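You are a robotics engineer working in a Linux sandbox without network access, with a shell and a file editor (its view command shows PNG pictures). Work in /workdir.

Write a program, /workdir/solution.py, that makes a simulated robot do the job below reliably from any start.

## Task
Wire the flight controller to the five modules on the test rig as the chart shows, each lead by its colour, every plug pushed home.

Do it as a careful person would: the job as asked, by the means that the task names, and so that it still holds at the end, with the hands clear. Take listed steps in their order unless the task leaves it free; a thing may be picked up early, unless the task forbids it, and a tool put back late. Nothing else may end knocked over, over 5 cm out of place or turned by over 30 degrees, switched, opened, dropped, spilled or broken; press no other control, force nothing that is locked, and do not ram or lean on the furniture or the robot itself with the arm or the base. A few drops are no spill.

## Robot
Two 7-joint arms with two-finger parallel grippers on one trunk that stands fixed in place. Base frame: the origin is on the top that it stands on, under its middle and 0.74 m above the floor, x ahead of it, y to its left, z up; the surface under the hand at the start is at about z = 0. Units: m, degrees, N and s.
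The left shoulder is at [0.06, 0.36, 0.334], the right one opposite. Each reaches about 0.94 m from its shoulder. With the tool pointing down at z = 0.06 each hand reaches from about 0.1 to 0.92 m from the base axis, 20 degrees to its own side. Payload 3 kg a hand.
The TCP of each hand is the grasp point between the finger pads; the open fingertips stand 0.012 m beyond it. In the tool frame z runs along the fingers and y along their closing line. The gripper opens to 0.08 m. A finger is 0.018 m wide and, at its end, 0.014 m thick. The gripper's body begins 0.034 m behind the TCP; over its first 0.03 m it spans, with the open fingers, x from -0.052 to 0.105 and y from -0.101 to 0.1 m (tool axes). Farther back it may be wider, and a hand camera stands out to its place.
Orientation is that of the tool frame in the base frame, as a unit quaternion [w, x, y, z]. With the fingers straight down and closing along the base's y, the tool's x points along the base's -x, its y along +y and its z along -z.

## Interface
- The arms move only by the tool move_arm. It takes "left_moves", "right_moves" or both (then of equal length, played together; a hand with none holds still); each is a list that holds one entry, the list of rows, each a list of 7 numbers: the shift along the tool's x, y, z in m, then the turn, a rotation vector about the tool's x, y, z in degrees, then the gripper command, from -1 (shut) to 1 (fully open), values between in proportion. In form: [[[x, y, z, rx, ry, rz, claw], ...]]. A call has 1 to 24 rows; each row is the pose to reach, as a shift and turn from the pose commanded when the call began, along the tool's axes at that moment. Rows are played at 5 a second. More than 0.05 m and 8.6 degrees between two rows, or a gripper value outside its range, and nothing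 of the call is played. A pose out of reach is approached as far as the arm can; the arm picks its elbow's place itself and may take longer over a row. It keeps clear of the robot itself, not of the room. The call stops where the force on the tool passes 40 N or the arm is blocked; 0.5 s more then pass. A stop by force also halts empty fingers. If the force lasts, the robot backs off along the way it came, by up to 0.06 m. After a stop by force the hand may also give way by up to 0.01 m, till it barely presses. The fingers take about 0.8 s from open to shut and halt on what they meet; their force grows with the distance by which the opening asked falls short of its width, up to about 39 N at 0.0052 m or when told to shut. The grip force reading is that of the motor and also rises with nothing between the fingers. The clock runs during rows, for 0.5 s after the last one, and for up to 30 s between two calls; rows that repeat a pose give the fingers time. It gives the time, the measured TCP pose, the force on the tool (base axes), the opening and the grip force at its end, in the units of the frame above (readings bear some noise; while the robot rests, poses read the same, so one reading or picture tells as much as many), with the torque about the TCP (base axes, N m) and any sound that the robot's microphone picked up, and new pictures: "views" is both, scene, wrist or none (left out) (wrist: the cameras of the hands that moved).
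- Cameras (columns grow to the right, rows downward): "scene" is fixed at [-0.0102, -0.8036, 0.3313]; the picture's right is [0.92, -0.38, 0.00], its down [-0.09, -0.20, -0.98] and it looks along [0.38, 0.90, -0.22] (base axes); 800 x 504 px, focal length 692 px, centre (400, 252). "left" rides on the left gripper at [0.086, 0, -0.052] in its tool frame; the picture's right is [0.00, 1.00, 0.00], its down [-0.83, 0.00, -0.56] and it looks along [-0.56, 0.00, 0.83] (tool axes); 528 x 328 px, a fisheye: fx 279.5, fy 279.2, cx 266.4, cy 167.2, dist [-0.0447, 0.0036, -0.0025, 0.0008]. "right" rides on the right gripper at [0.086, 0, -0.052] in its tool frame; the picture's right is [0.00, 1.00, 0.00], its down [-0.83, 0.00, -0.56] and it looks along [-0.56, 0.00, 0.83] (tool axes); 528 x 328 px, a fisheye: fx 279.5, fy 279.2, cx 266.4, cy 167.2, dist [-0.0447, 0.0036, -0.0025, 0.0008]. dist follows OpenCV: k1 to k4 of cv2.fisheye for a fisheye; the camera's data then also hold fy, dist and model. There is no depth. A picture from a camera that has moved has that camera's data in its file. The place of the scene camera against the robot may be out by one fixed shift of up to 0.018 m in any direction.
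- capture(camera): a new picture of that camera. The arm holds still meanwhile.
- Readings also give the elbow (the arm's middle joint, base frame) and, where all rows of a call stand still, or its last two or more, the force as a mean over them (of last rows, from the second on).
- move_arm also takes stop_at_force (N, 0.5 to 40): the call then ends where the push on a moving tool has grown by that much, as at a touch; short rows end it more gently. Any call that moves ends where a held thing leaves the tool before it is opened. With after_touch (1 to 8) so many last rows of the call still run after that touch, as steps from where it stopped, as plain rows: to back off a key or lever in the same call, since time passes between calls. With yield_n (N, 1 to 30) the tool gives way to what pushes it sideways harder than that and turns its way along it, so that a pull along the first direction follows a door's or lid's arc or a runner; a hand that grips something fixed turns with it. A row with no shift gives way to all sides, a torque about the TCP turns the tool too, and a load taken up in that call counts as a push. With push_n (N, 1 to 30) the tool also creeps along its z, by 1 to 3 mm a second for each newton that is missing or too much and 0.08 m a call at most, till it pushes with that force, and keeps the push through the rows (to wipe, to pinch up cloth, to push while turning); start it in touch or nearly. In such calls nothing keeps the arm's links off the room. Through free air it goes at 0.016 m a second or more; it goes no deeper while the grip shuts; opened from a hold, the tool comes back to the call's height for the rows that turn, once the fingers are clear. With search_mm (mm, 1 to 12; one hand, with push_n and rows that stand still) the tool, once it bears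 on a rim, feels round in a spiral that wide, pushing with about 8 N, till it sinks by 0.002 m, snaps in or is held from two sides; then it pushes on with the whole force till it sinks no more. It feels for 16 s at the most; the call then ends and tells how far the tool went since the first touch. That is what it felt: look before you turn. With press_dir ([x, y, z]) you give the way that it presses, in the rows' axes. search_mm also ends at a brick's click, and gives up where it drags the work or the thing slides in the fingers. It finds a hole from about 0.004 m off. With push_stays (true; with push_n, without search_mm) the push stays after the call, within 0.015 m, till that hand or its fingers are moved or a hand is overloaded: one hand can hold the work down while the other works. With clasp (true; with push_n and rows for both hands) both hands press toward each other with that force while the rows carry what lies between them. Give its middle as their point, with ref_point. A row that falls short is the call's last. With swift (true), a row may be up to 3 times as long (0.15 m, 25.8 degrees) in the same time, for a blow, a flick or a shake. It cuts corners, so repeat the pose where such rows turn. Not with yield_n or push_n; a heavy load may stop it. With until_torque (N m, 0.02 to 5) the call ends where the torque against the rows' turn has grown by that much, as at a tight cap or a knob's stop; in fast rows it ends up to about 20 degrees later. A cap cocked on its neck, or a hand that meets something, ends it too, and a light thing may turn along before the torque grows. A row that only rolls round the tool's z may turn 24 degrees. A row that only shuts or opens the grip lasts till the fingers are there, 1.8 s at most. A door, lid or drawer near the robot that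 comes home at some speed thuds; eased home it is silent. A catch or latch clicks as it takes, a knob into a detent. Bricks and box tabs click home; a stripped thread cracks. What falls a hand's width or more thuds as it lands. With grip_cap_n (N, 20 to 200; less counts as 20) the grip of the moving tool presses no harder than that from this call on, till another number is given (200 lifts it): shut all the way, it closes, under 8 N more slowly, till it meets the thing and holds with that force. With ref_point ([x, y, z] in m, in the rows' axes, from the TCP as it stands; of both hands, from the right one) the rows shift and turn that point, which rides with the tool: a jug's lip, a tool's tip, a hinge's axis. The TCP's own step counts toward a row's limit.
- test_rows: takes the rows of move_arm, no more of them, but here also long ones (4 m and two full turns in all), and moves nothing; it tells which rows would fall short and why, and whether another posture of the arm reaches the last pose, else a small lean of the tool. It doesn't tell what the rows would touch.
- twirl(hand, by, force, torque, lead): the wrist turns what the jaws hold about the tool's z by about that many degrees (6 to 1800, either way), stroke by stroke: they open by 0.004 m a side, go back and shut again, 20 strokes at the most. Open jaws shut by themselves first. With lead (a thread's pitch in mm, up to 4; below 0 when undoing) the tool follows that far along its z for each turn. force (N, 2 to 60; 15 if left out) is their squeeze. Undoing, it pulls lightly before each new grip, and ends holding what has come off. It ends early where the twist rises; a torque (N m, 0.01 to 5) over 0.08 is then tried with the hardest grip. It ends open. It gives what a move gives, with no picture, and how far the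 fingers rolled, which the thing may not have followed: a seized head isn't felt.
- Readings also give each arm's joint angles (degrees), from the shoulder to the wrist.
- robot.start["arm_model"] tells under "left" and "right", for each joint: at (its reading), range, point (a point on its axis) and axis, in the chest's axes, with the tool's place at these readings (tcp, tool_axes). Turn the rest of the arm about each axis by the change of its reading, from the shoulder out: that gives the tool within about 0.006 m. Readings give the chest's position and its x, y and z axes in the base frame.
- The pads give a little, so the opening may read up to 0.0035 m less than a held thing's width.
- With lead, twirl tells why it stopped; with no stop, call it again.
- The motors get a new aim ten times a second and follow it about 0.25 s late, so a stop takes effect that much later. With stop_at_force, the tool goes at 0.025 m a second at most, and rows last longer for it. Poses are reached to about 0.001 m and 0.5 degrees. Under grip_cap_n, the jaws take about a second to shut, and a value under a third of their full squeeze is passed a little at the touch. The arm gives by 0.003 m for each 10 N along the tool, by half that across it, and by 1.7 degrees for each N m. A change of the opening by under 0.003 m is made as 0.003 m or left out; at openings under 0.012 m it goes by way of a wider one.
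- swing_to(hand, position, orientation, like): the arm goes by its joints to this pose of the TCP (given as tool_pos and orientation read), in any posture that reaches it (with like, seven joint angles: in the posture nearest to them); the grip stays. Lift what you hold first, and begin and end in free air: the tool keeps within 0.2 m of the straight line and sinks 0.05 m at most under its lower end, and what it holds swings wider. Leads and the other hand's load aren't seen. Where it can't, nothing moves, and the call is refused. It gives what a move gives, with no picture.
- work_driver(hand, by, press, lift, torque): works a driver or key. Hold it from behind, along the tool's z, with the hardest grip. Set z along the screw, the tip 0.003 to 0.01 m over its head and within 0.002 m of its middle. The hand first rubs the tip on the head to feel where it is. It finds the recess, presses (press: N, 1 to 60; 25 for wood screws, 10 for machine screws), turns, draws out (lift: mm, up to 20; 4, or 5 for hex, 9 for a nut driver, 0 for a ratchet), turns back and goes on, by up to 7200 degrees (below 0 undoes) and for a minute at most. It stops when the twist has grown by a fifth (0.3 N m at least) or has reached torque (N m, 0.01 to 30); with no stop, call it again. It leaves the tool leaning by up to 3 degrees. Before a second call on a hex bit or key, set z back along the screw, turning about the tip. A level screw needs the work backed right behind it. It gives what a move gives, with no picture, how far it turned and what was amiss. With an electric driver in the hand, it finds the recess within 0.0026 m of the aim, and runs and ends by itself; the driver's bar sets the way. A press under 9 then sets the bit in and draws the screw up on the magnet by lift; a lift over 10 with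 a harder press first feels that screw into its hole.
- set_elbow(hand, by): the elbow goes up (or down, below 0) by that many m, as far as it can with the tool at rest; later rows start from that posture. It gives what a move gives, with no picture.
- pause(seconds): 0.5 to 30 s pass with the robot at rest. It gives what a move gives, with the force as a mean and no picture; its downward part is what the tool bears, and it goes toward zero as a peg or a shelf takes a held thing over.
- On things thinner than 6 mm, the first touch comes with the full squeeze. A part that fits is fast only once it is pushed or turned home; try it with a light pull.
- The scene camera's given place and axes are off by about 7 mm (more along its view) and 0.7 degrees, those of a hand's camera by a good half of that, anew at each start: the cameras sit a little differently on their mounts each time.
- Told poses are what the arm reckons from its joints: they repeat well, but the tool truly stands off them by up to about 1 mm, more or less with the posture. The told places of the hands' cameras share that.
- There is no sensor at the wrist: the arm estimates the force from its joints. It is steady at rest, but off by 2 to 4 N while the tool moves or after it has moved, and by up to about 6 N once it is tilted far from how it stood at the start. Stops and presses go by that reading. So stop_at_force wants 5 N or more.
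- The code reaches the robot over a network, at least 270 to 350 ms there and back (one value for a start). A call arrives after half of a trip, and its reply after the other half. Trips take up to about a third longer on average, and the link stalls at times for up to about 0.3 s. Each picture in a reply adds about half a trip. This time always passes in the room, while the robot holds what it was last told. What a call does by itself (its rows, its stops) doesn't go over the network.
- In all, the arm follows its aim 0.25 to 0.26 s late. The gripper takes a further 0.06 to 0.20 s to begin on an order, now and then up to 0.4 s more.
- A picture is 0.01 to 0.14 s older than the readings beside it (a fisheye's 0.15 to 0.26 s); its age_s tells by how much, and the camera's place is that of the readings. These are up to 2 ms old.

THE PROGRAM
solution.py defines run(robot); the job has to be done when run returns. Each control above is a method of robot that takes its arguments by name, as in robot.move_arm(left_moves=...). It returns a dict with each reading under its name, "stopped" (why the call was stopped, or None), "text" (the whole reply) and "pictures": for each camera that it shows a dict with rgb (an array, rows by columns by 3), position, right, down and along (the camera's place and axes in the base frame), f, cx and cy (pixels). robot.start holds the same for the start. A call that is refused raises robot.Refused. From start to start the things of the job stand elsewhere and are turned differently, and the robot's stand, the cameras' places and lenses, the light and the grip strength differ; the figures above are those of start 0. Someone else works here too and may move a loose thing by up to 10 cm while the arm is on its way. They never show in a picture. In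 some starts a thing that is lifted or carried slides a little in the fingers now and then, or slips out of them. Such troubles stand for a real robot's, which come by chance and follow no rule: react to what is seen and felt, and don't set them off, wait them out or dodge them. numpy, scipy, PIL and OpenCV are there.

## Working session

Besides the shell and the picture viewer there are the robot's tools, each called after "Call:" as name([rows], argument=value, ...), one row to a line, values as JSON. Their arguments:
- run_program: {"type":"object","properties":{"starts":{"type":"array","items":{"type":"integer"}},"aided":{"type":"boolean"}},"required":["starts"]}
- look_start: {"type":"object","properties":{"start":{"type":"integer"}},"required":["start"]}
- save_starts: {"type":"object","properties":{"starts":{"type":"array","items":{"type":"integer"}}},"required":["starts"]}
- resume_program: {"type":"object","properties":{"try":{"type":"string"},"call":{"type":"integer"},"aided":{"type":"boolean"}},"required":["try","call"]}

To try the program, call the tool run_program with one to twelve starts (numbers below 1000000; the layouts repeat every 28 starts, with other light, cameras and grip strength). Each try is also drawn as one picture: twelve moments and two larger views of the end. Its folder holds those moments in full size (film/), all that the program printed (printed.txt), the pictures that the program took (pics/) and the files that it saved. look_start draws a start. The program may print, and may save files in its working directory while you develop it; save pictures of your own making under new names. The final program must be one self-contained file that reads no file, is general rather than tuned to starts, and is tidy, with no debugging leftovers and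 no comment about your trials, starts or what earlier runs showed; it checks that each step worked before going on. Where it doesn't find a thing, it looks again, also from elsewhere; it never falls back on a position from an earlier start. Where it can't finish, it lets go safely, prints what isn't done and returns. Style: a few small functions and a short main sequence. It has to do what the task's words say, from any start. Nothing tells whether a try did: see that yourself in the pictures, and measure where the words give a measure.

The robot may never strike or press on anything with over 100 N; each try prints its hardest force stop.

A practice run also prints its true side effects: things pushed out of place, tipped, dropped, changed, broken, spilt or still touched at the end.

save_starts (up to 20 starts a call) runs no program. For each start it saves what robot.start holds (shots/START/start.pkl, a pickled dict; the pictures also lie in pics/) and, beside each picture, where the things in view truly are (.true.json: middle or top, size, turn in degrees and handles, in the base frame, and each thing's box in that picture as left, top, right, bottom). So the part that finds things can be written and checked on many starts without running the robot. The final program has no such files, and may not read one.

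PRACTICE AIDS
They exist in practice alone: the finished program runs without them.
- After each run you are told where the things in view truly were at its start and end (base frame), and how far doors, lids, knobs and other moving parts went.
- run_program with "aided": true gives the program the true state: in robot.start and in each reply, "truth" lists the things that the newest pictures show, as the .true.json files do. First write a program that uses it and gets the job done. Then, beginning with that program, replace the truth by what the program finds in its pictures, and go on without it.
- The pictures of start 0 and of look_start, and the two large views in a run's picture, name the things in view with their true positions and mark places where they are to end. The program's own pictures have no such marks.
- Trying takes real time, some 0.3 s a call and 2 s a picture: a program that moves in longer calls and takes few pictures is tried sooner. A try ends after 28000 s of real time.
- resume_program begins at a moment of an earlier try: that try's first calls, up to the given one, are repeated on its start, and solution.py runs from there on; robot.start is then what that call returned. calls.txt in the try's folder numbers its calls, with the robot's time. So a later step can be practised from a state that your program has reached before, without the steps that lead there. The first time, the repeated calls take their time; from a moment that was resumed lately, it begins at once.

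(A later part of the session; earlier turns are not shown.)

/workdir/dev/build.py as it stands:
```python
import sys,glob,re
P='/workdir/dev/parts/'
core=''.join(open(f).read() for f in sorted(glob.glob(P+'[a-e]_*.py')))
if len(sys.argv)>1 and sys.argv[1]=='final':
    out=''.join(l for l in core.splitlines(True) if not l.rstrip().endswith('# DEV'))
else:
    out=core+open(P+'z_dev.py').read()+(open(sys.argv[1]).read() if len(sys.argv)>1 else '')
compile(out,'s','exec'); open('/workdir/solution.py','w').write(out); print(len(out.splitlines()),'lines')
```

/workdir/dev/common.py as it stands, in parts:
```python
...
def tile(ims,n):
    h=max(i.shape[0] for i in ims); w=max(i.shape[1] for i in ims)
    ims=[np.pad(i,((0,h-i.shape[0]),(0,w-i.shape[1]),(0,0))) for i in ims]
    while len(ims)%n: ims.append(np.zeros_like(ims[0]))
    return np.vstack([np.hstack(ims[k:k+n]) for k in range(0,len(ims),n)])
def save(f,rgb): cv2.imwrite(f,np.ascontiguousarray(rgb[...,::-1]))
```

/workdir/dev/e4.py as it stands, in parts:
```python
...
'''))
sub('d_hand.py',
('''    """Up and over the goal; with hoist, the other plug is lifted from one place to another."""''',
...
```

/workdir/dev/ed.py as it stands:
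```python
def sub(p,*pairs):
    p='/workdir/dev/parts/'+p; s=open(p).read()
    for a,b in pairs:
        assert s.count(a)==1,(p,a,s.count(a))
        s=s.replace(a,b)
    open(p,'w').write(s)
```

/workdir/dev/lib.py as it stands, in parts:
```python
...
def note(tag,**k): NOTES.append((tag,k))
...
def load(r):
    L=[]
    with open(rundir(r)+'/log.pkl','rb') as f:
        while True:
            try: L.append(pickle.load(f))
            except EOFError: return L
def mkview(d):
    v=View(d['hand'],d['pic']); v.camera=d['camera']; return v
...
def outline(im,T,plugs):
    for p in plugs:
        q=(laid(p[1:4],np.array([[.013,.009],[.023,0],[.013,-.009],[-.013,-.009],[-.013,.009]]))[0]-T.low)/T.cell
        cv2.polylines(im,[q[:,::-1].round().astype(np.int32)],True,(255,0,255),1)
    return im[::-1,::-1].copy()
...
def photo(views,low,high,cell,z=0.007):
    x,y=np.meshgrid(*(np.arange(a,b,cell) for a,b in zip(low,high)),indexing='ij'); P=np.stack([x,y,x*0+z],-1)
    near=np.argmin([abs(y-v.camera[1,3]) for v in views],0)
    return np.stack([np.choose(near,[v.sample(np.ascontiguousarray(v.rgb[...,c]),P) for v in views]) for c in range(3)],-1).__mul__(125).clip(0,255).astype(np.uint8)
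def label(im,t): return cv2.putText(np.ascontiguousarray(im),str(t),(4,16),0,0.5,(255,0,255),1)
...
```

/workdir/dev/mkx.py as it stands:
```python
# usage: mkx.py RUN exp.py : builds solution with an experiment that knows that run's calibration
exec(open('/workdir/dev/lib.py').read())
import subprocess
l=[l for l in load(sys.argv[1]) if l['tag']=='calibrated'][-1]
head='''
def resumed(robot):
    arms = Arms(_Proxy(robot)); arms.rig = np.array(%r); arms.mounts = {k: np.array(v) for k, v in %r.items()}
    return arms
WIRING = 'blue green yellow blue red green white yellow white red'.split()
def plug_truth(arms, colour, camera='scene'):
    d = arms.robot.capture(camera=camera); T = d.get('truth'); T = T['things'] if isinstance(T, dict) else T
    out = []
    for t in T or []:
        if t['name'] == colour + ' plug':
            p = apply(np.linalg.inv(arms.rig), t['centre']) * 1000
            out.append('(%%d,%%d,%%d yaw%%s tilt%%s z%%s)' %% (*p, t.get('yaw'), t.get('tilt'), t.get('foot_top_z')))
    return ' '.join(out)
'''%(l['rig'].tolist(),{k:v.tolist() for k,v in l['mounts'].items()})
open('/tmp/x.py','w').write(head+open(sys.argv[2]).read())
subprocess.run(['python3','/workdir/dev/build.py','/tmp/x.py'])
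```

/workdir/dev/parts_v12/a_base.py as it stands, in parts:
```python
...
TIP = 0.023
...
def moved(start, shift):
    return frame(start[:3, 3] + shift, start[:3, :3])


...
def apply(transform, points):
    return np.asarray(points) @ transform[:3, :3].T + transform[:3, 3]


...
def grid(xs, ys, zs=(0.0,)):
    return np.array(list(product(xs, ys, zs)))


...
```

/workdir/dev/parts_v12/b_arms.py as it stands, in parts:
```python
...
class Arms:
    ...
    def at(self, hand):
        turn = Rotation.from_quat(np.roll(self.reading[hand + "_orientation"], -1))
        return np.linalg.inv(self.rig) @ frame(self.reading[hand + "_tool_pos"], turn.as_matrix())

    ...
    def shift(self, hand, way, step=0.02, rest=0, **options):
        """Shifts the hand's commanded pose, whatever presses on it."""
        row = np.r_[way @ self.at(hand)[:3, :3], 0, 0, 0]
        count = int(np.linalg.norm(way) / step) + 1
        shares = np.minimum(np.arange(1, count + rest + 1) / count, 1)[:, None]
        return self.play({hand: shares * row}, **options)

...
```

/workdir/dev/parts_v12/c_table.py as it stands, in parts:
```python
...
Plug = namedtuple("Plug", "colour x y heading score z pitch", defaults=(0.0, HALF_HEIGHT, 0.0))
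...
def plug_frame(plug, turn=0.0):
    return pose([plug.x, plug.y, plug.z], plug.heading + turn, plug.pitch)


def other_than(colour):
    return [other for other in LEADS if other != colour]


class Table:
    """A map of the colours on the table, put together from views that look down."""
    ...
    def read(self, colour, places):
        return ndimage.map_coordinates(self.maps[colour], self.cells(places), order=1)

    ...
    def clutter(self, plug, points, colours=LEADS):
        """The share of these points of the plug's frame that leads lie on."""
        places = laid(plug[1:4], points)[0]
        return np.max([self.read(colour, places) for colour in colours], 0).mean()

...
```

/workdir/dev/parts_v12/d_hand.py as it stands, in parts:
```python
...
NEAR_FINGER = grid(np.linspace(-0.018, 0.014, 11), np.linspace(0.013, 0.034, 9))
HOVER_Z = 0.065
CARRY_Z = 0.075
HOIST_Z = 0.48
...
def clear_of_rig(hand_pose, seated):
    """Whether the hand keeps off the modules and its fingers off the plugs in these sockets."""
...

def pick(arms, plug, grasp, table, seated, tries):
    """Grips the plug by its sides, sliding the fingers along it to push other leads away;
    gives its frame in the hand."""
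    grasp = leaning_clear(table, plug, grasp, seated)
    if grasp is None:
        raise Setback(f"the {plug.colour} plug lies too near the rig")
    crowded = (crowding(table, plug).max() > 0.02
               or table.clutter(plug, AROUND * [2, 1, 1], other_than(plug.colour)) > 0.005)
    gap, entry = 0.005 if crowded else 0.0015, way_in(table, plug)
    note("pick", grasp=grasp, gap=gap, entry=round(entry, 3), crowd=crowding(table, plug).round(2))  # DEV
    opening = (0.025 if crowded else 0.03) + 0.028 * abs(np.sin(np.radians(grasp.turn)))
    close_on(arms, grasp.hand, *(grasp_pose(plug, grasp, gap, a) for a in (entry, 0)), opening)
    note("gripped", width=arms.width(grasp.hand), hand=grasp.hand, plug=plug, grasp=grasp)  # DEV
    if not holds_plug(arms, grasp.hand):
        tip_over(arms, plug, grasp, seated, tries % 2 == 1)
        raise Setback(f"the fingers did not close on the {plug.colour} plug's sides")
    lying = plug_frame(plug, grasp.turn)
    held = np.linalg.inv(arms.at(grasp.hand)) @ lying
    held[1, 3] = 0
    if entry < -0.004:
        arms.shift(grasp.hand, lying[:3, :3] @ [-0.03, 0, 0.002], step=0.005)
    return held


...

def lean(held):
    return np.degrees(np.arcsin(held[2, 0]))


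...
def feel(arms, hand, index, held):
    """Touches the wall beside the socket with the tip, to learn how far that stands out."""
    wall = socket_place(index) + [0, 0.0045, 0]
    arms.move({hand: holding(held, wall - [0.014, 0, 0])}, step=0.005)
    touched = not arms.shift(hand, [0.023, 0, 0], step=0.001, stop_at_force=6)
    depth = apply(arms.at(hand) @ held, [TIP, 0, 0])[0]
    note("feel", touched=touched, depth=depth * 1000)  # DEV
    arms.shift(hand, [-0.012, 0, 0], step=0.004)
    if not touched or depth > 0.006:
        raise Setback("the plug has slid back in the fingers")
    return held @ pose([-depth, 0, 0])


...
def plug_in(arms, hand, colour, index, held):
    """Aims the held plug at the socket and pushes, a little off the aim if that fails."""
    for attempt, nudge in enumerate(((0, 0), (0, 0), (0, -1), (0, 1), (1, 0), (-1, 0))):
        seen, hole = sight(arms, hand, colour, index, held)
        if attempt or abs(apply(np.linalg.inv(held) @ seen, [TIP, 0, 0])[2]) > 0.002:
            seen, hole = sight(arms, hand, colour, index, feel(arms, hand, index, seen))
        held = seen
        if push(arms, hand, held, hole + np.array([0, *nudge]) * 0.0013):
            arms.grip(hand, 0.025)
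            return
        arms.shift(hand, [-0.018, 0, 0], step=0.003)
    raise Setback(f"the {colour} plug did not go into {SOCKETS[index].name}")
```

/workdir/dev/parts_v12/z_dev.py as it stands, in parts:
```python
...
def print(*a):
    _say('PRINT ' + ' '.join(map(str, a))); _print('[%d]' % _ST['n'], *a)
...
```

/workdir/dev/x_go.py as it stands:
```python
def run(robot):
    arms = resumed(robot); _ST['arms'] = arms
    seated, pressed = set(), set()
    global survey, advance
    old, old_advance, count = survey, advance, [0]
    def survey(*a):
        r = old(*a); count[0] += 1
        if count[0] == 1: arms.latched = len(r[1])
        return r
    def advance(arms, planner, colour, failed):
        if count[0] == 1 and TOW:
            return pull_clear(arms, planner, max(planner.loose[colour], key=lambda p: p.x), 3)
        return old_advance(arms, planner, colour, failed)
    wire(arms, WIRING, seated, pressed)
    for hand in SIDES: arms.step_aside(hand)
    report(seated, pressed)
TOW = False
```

Call:
resume_program(try="044_start293", call=864)

```text
start 293: the program ran to its end; ended at 2635 s after 183 calls; force stops 2, the hardest at 41 N; side effects: none; picture: runs/046_start293/film.png
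truly, at the start (base frame, m): yellow lead middle [0.222, -0.196, 0.003]; yellow plug middle [0.329, -0.133, 0.007], turned -84.0 degrees; yellow plug middle [0.339, -0.237, 0.007], turned -84.0 degrees; blue lead middle [0.179, 0.183, 0.003]; blue plug middle [0.289, 0.239, 0.007], turned -87.0 degrees; blue plug middle [0.293, 0.136, 0.007], turned -91.0 degrees; red lead middle [0.216, 0.066, 0.004]; red plug middle [0.34, 0.087, 0.007], turned -106.0 degrees; red plug middle [0.31, -0.013, 0.008], turned -105.0 degrees; green lead middle [0.256, -0.328, 0.003]; green plug middle [0.367, -0.273, 0.007], turned -89.0 degrees; green plug middle [0.37, -0.377, 0.007], turned -89.0 degrees; white lead middle [0.301, -0.041, 0.003]; white plug middle [0.42, -0.007, 0.007], turned -99.0 degrees; white plug middle [0.404, -0.109, 0.007], turned -99.0 degrees; wiring chart middle [0.664, -0.09, 0.133], turned -90.0 degrees
truly, at the end (base frame, m): yellow lead middle [0.357, -0.114, 0.014]; yellow plug middle [0.452, 0.005, 0.036], turned -90.0 degrees; yellow plug middle [0.452, -0.235, 0.036], turned -90.0 degrees; blue lead middle [0.35, 0.066, 0.017]; blue plug middle [0.452, 0.17, 0.036], turned -90.0 degrees; blue plug middle [0.452, -0.035, 0.036], turned -91.0 degrees; red lead middle [0.374, -0.231, 0.021]; red plug middle [0.449, -0.075, 0.037], turned -89.0 degrees; red plug middle [0.452, -0.385, 0.036], turned -90.0 degrees; green lead middle [0.399, -0.015, 0.023]; green plug middle [0.452, 0.085, 0.036], turned -90.0 degrees; green plug middle [0.452, -0.115, 0.036], turned -90.0 degrees; white lead middle [0.352, -0.21, 0.015]; white plug middle [0.452, -0.155, 0.036], turned -90.0 degrees; white plug middle [0.452, -0.31, 0.036], turned -90.0 degrees
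[183] All five leads are plugged in and pushed home.
```

```bash
cd /workdir && grep "survey" runs/046_start293/notes.txt | sed 's/ J:.*//'; awk '/again index:4/,/again index:5/' runs/046_start293/notes.txt | cut -c1-140; python3 - <<'EOF'
import glob,re
import numpy as np
def presses(d):
    out=[];cur=None
    for l in open(d+'/notes.txt'):
        if ' again index' in l: cur=[int(re.search(r'index:(\d+)',l).group(1))]; out.append(cur)
        elif ' survey' in l: cur=None
        elif ' push ' in l and cur is not None: cur.append((float(re.search(r'depth:(\S+)',l).group(1)),-float(re.search(r'force:\[(\S+)',l).group(1))))
    return out
for d in sorted(glob.glob('runs/040_*'))+sorted(glob.glob('runs/04[2356]_*')):
    r=[]
    for p in presses(d):
        a=p[1:]; k=next((i for i,x in enumerate(a) if x[1]>25),len(a)-1)
        r.append('%.1f'%(a[k][0]-a[0][0]))
    print(d[5:],' '.join(r))
EOF
```

```text
  5 survey outs:(26.4 26.2 27.1 27.2 28.5 29.2 29.1 29.9 28.1 29.5) latched:0
181 survey outs:(28.4 30.3 31 29.5 33.7 31.9 28.8 32.6 29 32.8) latched:10
 73 again index:4 out:28.5
 77 regripped width:0.0173
 78 push depth:7.6 force:[-5.1 0.612 -0.1] snap:False
 79 push depth:7.61 force:[-13.2 2.93 1.7] snap:False
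 80 push depth:7.71 force:[-16.7 2.54 2.4] snap:False
 81 push depth:8.36 force:[-23.7 2.25 3.2] snap:False
 82 push depth:8.43 force:[-28.3 3.07 2.2] snap:False
 83 relax force:[-14 -2.47 -1.8]
 84 relax force:[-4.71 -4.19 -3.7]
 90 again index:5 out:29.2
040_start225 0.3 0.3 0.1 0.1 0.2 0.3 0.2 0.1 0.3 0.0
040_start227 0.1 0.0 0.0 0.0 0.1 0.2 0.2 0.1 0.1 0.3
040_start229 0.0 0.1 0.1 0.0 0.2 0.1 0.0 0.3 0.2 0.0
040_start230 0.1 0.1 0.4 0.1 0.2 0.2 0.2 0.0 0.1 0.2
040_start232 0.1 0.2 0.0 0.0 0.2 0.1 0.3 0.2 0.1 0.3
040_start235 0.2 0.1 0.2 0.1 0.2 0.2 0.0 0.1 0.1 0.0
040_start236 0.1 0.2 0.2 0.2 0.4 0.1 -0.1 0.1 0.3 0.0
040_start239 0.2 0.1 0.2 -0.0 0.0 0.2 0.2 0.2 0.0 0.0
040_start242 0.3 0.1 0.1 0.1 0.2 0.2 0.1 0.2 0.1 0.1
040_start248 0.1 0.1 0.2 0.0 0.2 0.2 0.2 0.3 0.2 0.0
040_start249 0.1 0.1 0.3 0.1 0.9 0.2 0.2 -0.0 0.2 0.0
040_start251 0.1 0.1 0.2 0.0 0.3 0.4 0.2 0.3 0.1 0.1
042_start272 0.1 0.1 0.1 -0.0 0.2 0.4 0.3 0.2 0.1 0.0
043_start272 0.1 0.2 0.3 0.1 0.0 0.3 0.2 0.2 0.0 0.1
045_start293 0.1 0.2 0.1 0.3 2.4 0.2 0.5 0.1 0.9 -0.0
046_start293 0.1 0.1 0.2 0.1 0.8 0.3 0.9 0.1 0.9 0.1
```

```bash
cd /workdir && python3 - <<'EOF'
import glob,re
tot=0
for d in sorted(glob.glob('runs/0[34]*_*')):
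    try: lines=open(d+'/notes.txt').read().splitlines()
    except: continue
    if int(d[5:8]) in (45,46) : continue
    seq=[];cur=None;again=False;res=[]
    for l in lines:
        if ' again index' in l: again=True
        if ' survey ' in l:
            again=False
            if seq:
                tot+=1
                if len(seq)>1 or not seq[0][2]: res.append(l.split()[0]+':'+' '.join('%.1f/%d%s'%(a,b,'S' if c else '') for a,b,c in seq))
            seq=[];cur=None
        if again: continue
        if ' push ' in l:
            v=(float(re.search(r'depth:(\S+)',l).group(1)),-float(re.search(r'force:\[(\S+)',l).group(1)),'snap:True' in l)
            if cur is None: seq.append(v)
            seq[-1]=v; cur=1
        elif ' relax ' in l or ' sight ' in l: cur=None
    if res: print(d[5:],' | '.join(res))
print(tot)
EOF
```

```text
030_start151 695:-2.7/22 9.2/15S
039_start197 838:-0.0/22 0.3/21 -0.2/17 0.1/21 -0.3/24 -0.0/21
040_start227 581:2.4/34 9.1/21S
042_start272 86:8.9/34
489
```

```bash
cd /workdir && python3 - <<'EOF'
exec(open('dev/ed.py').read())
sub('d_hand.py',
 ("HOVER_Z = 0.065\n","BESIDE_TIP = grid(np.linspace(0.011, 0.027, 9), (-0.012, -0.009, 0.009, 0.012))\nHOVER_Z = 0.065\n"),
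 ('''def pick(arms, plug, grasp, table, seated, tries):''',
  '''def draw_back(arms, hand, plug, seated):
    """Draws a gripped plug out from under a cord that its tip would carry to the socket."""
    back = plug_frame(plug)[:3, :3] @ [-0.03, 0, 0.002]
    if clear_of_rig(moved(arms.at(hand), back - [0.004, 0, 0]), seated):
        arms.shift(hand, back, step=0.005)
        note("drawn back")  # DEV


def pick(arms, plug, grasp, table, seated, tries):'''),
 ('''    lying = plug_frame(plug, grasp.turn)
    held = np.linalg.inv(arms.at(grasp.hand)) @ lying
    held[1, 3] = 0
    if entry < -0.004:
        arms.shift(grasp.hand, lying[:3, :3] @ [-0.03, 0, 0.002], step=0.005)
''','''    held = np.linalg.inv(arms.at(grasp.hand)) @ plug_frame(plug, grasp.turn)
    held[1, 3] = 0
    if entry < -0.004 or table.clutter(plug, BESIDE_TIP, other_than(plug.colour)) > 0.04:
        draw_back(arms, grasp.hand, plug, seated)
'''),
 ('''def lean(held):''','''def tip_depth(arms, hand, held):
    return apply(arms.at(hand) @ held, [TIP, 0, 0])[0]


def lean(held):'''),
 ('''    depth = apply(arms.at(hand) @ held, [TIP, 0, 0])[0]
    note("feel"''','''    depth = tip_depth(arms, hand, held)
    note("feel"'''),
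 ('''        depth = apply(arms.at(hand) @ held, [TIP, 0, 0])[0]
        force''','''        depth = tip_depth(arms, hand, held)
        force'''),
 ('''    """Aims the held plug at the socket and pushes, a little off the aim if that fails."""''',
  '''    """Aims the held plug at the socket and pushes, a little off the aim if it meets the rim.
    A plug that sticks part of the way in may have a cord before it and is taken out."""'''),
 ('''        arms.shift(hand, [-0.018, 0, 0], step=0.003)
    raise''','''        stuck = tip_depth(arms, hand, held) > 0.003
        arms.shift(hand, [-0.018, 0, 0], step=0.003)
        if stuck:
            break
    raise'''))
EOF
cat > dev/t22.py <<'EOF'
exec(open('/workdir/dev/lib.py').read())
vals=[];ims=[]
for d in sorted(glob.glob('/workdir/runs/040_*')+glob.glob('/workdir/runs/039_*')+glob.glob('/workdir/runs/045_*')):
    r=d.split('/')[-1]
    for l in load(r):
        if l['tag']!='close' or not l['plugs']: continue
        p=Plug(*l['plugs'][0]); V=[mkview(v) for v in l['views']]
        lo,hi=(p.x-.05,p.y-.05),(p.x+.05,p.y+.05)
        T=Table(V,lo,hi,0.0008)
        v=T.clutter(p,BESIDE_TIP,other_than(p.colour)); vals.append(v)
        if v>0.02: ims.append((v,label(outline(photo(V,lo,hi,0.0005),Table(V,lo,hi,0.0005),[p]),'%s %d %.2f'%(r[-3:],l['n'],v))))
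vals=np.array(vals); print(len(vals),[(t,(vals>t).sum()) for t in (0.01,0.02,0.04,0.1)])
ims.sort(key=lambda x:x[0])
C.save('/workdir/pics/a.png',C.tile([i for _,i in ims][:32],8))
EOF
python3 dev/t22.py
```

```text
368 [(0.01, np.int64(16)), (0.02, np.int64(15)), (0.04, np.int64(12)), (0.1, np.int64(9))]
```

View /workdir/pics/a.png

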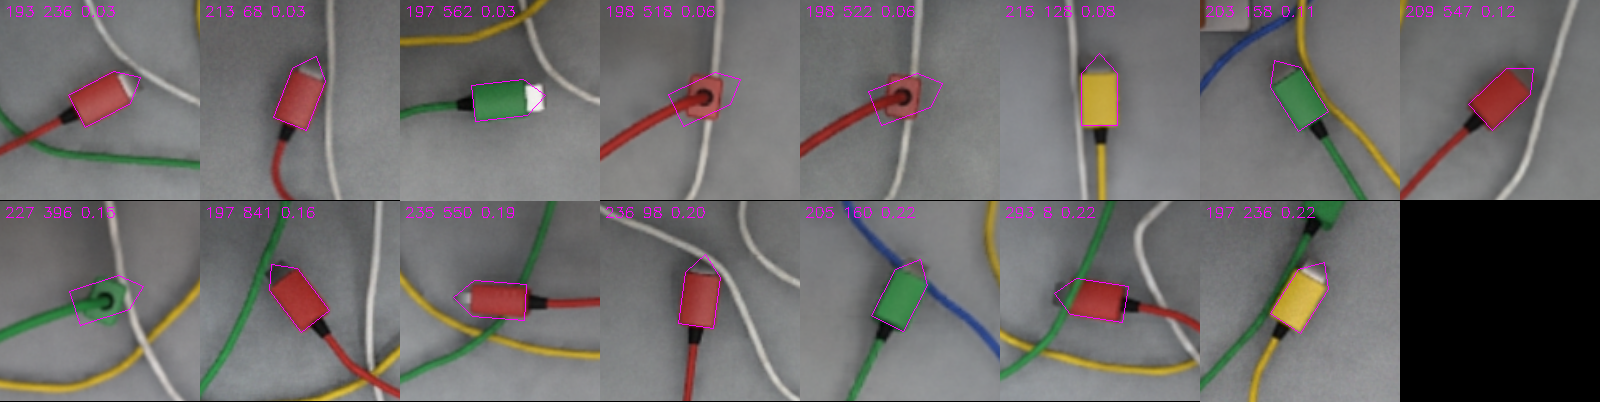

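```bash
cd /workdir && python3 dev/mkx.py 044_start293 dev/x_go.py
```

```text
1419 lines
```

Call:
resume_program(try="044_start293", call=742)

```text
start 293: the program ran to its end; ended at 2491 s after 221 calls; force stops 0; side effects: none; picture: runs/047_start293/film.png
truly, at the start (base frame, m): yellow lead middle [0.222, -0.196, 0.003]; yellow plug middle [0.329, -0.133, 0.007], turned -84.0 degrees; yellow plug middle [0.339, -0.237, 0.007], turned -84.0 degrees; blue lead middle [0.179, 0.183, 0.003]; blue plug middle [0.289, 0.239, 0.007], turned -87.0 degrees; blue plug middle [0.293, 0.136, 0.007], turned -91.0 degrees; red lead middle [0.216, 0.066, 0.004]; red plug middle [0.34, 0.087, 0.007], turned -106.0 degrees; red plug middle [0.31, -0.013, 0.008], turned -105.0 degrees; green lead middle [0.256, -0.328, 0.003]; green plug middle [0.367, -0.273, 0.007], turned -89.0 degrees; green plug middle [0.37, -0.377, 0.007], turned -89.0 degrees; white lead middle [0.301, -0.041, 0.003]; white plug middle [0.42, -0.007, 0.007], turned -99.0 degrees; white plug middle [0.404, -0.109, 0.007], turned -99.0 degrees; wiring chart middle [0.664, -0.09, 0.133], turned -90.0 degrees
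truly, at the end (base frame, m): yellow lead middle [0.356, -0.114, 0.014]; yellow plug middle [0.452, 0.005, 0.036], turned -90.0 degrees; yellow plug middle [0.452, -0.235, 0.036], turned -90.0 degrees; blue lead middle [0.35, 0.063, 0.018]; blue plug middle [0.452, 0.17, 0.036], turned -90.0 degrees; blue plug middle [0.452, -0.035, 0.036], turned -90.0 degrees; red lead middle [0.375, -0.23, 0.022]; red plug middle [0.452, -0.075, 0.036], turned -90.0 degrees; red plug middle [0.452, -0.385, 0.036], turned -90.0 degrees; green lead middle [0.35, -0.013, 0.014]; green plug middle [0.452, 0.085, 0.036], turned -90.0 degrees; green plug middle [0.452, -0.115, 0.036], turned -90.0 degrees; white lead middle [0.35, -0.216, 0.015]; white plug middle [0.452, -0.155, 0.036], turned -90.0 degrees; white plug middle [0.452, -0.31, 0.036], turned -90.0 degrees
[221] All five leads are plugged in and pushed home.
```

```bash
cd /workdir && python3 dev/tl.py 047_start293 | cut -c1-200; grep -c "drawn back" runs/047_start293/notes.txt; cp dev/x_go.py dev/x_go2.py; cat >> dev/x_go2.py <<'EOF'
_db, _n = draw_back, [0]
def draw_back(*a):
    _n[0] += 1
    if _n[0] > 1: _db(*a)
EOF
python3 dev/mkx.py 044_start293 dev/x_go2.py
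```

```text
5 ####.##### L0 $5.3 r(-122,1,75) R/0/0 4 b9.45 crowd[0.13 0.14] SNAP6/-17.5
41 ########## L10
219 ########## L10 => All five leads are plugged in and 
1
1423 lines
```

Call:
resume_program(try="044_start293", call=742)

```text
start 293: the program ran to its end; ended at 2694 s after 318 calls; force stops 2, the hardest at 40 N; side effects: none; picture: runs/048_start293/film.png
truly, at the start (base frame, m): yellow lead middle [0.222, -0.196, 0.003]; yellow plug middle [0.329, -0.133, 0.007], turned -84.0 degrees; yellow plug middle [0.339, -0.237, 0.007], turned -84.0 degrees; blue lead middle [0.179, 0.183, 0.003]; blue plug middle [0.289, 0.239, 0.007], turned -87.0 degrees; blue plug middle [0.293, 0.136, 0.007], turned -91.0 degrees; red lead middle [0.216, 0.066, 0.004]; red plug middle [0.34, 0.087, 0.007], turned -106.0 degrees; red plug middle [0.31, -0.013, 0.008], turned -105.0 degrees; green lead middle [0.256, -0.328, 0.003]; green plug middle [0.367, -0.273, 0.007], turned -89.0 degrees; green plug middle [0.37, -0.377, 0.007], turned -89.0 degrees; white lead middle [0.301, -0.041, 0.003]; white plug middle [0.42, -0.007, 0.007], turned -99.0 degrees; white plug middle [0.404, -0.109, 0.007], turned -99.0 degrees; wiring chart middle [0.664, -0.09, 0.133], turned -90.0 degrees
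truly, at the end (base frame, m): yellow lead middle [0.356, -0.114, 0.014]; yellow plug middle [0.452, 0.005, 0.036], turned -90.0 degrees; yellow plug middle [0.452, -0.235, 0.036], turned -90.0 degrees; blue lead middle [0.35, 0.066, 0.018]; blue plug middle [0.452, 0.17, 0.036], turned -90.0 degrees; blue plug middle [0.452, -0.035, 0.036], turned -90.0 degrees; red lead middle [0.375, -0.231, 0.021]; red plug middle [0.452, -0.075, 0.036], turned -89.0 degrees; red plug middle [0.452, -0.385, 0.036], turned -90.0 degrees; green lead middle [0.378, -0.014, 0.027]; green plug middle [0.452, 0.085, 0.036], turned -90.0 degrees; green plug middle [0.452, -0.115, 0.036], turned -92.0 degrees; white lead middle [0.352, -0.212, 0.014]; white plug middle [0.452, -0.155, 0.036], turned -90.0 degrees; white plug middle [0.452, -0.31, 0.036], turned -90.0 degrees
[44] Trying again: the red plug did not go into BAT.
[89] Trying again: the red plug did not go into BAT.
[318] All five leads are plugged in and pushed home.
```

```bash
cd /workdir && mkdir -p dev/parts_v13 && cp dev/parts/* dev/parts_v13/ && python3 dev/build.py final && grep -c "note(\|DEV" solution.py; awk 'length>100' solution.py; python3 -c "import solution; print('ok')"; md5sum solution.py
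```

```text
1315 lines
0
ok
bebd63d38437e4005813afa88b018dc2  solution.py
```

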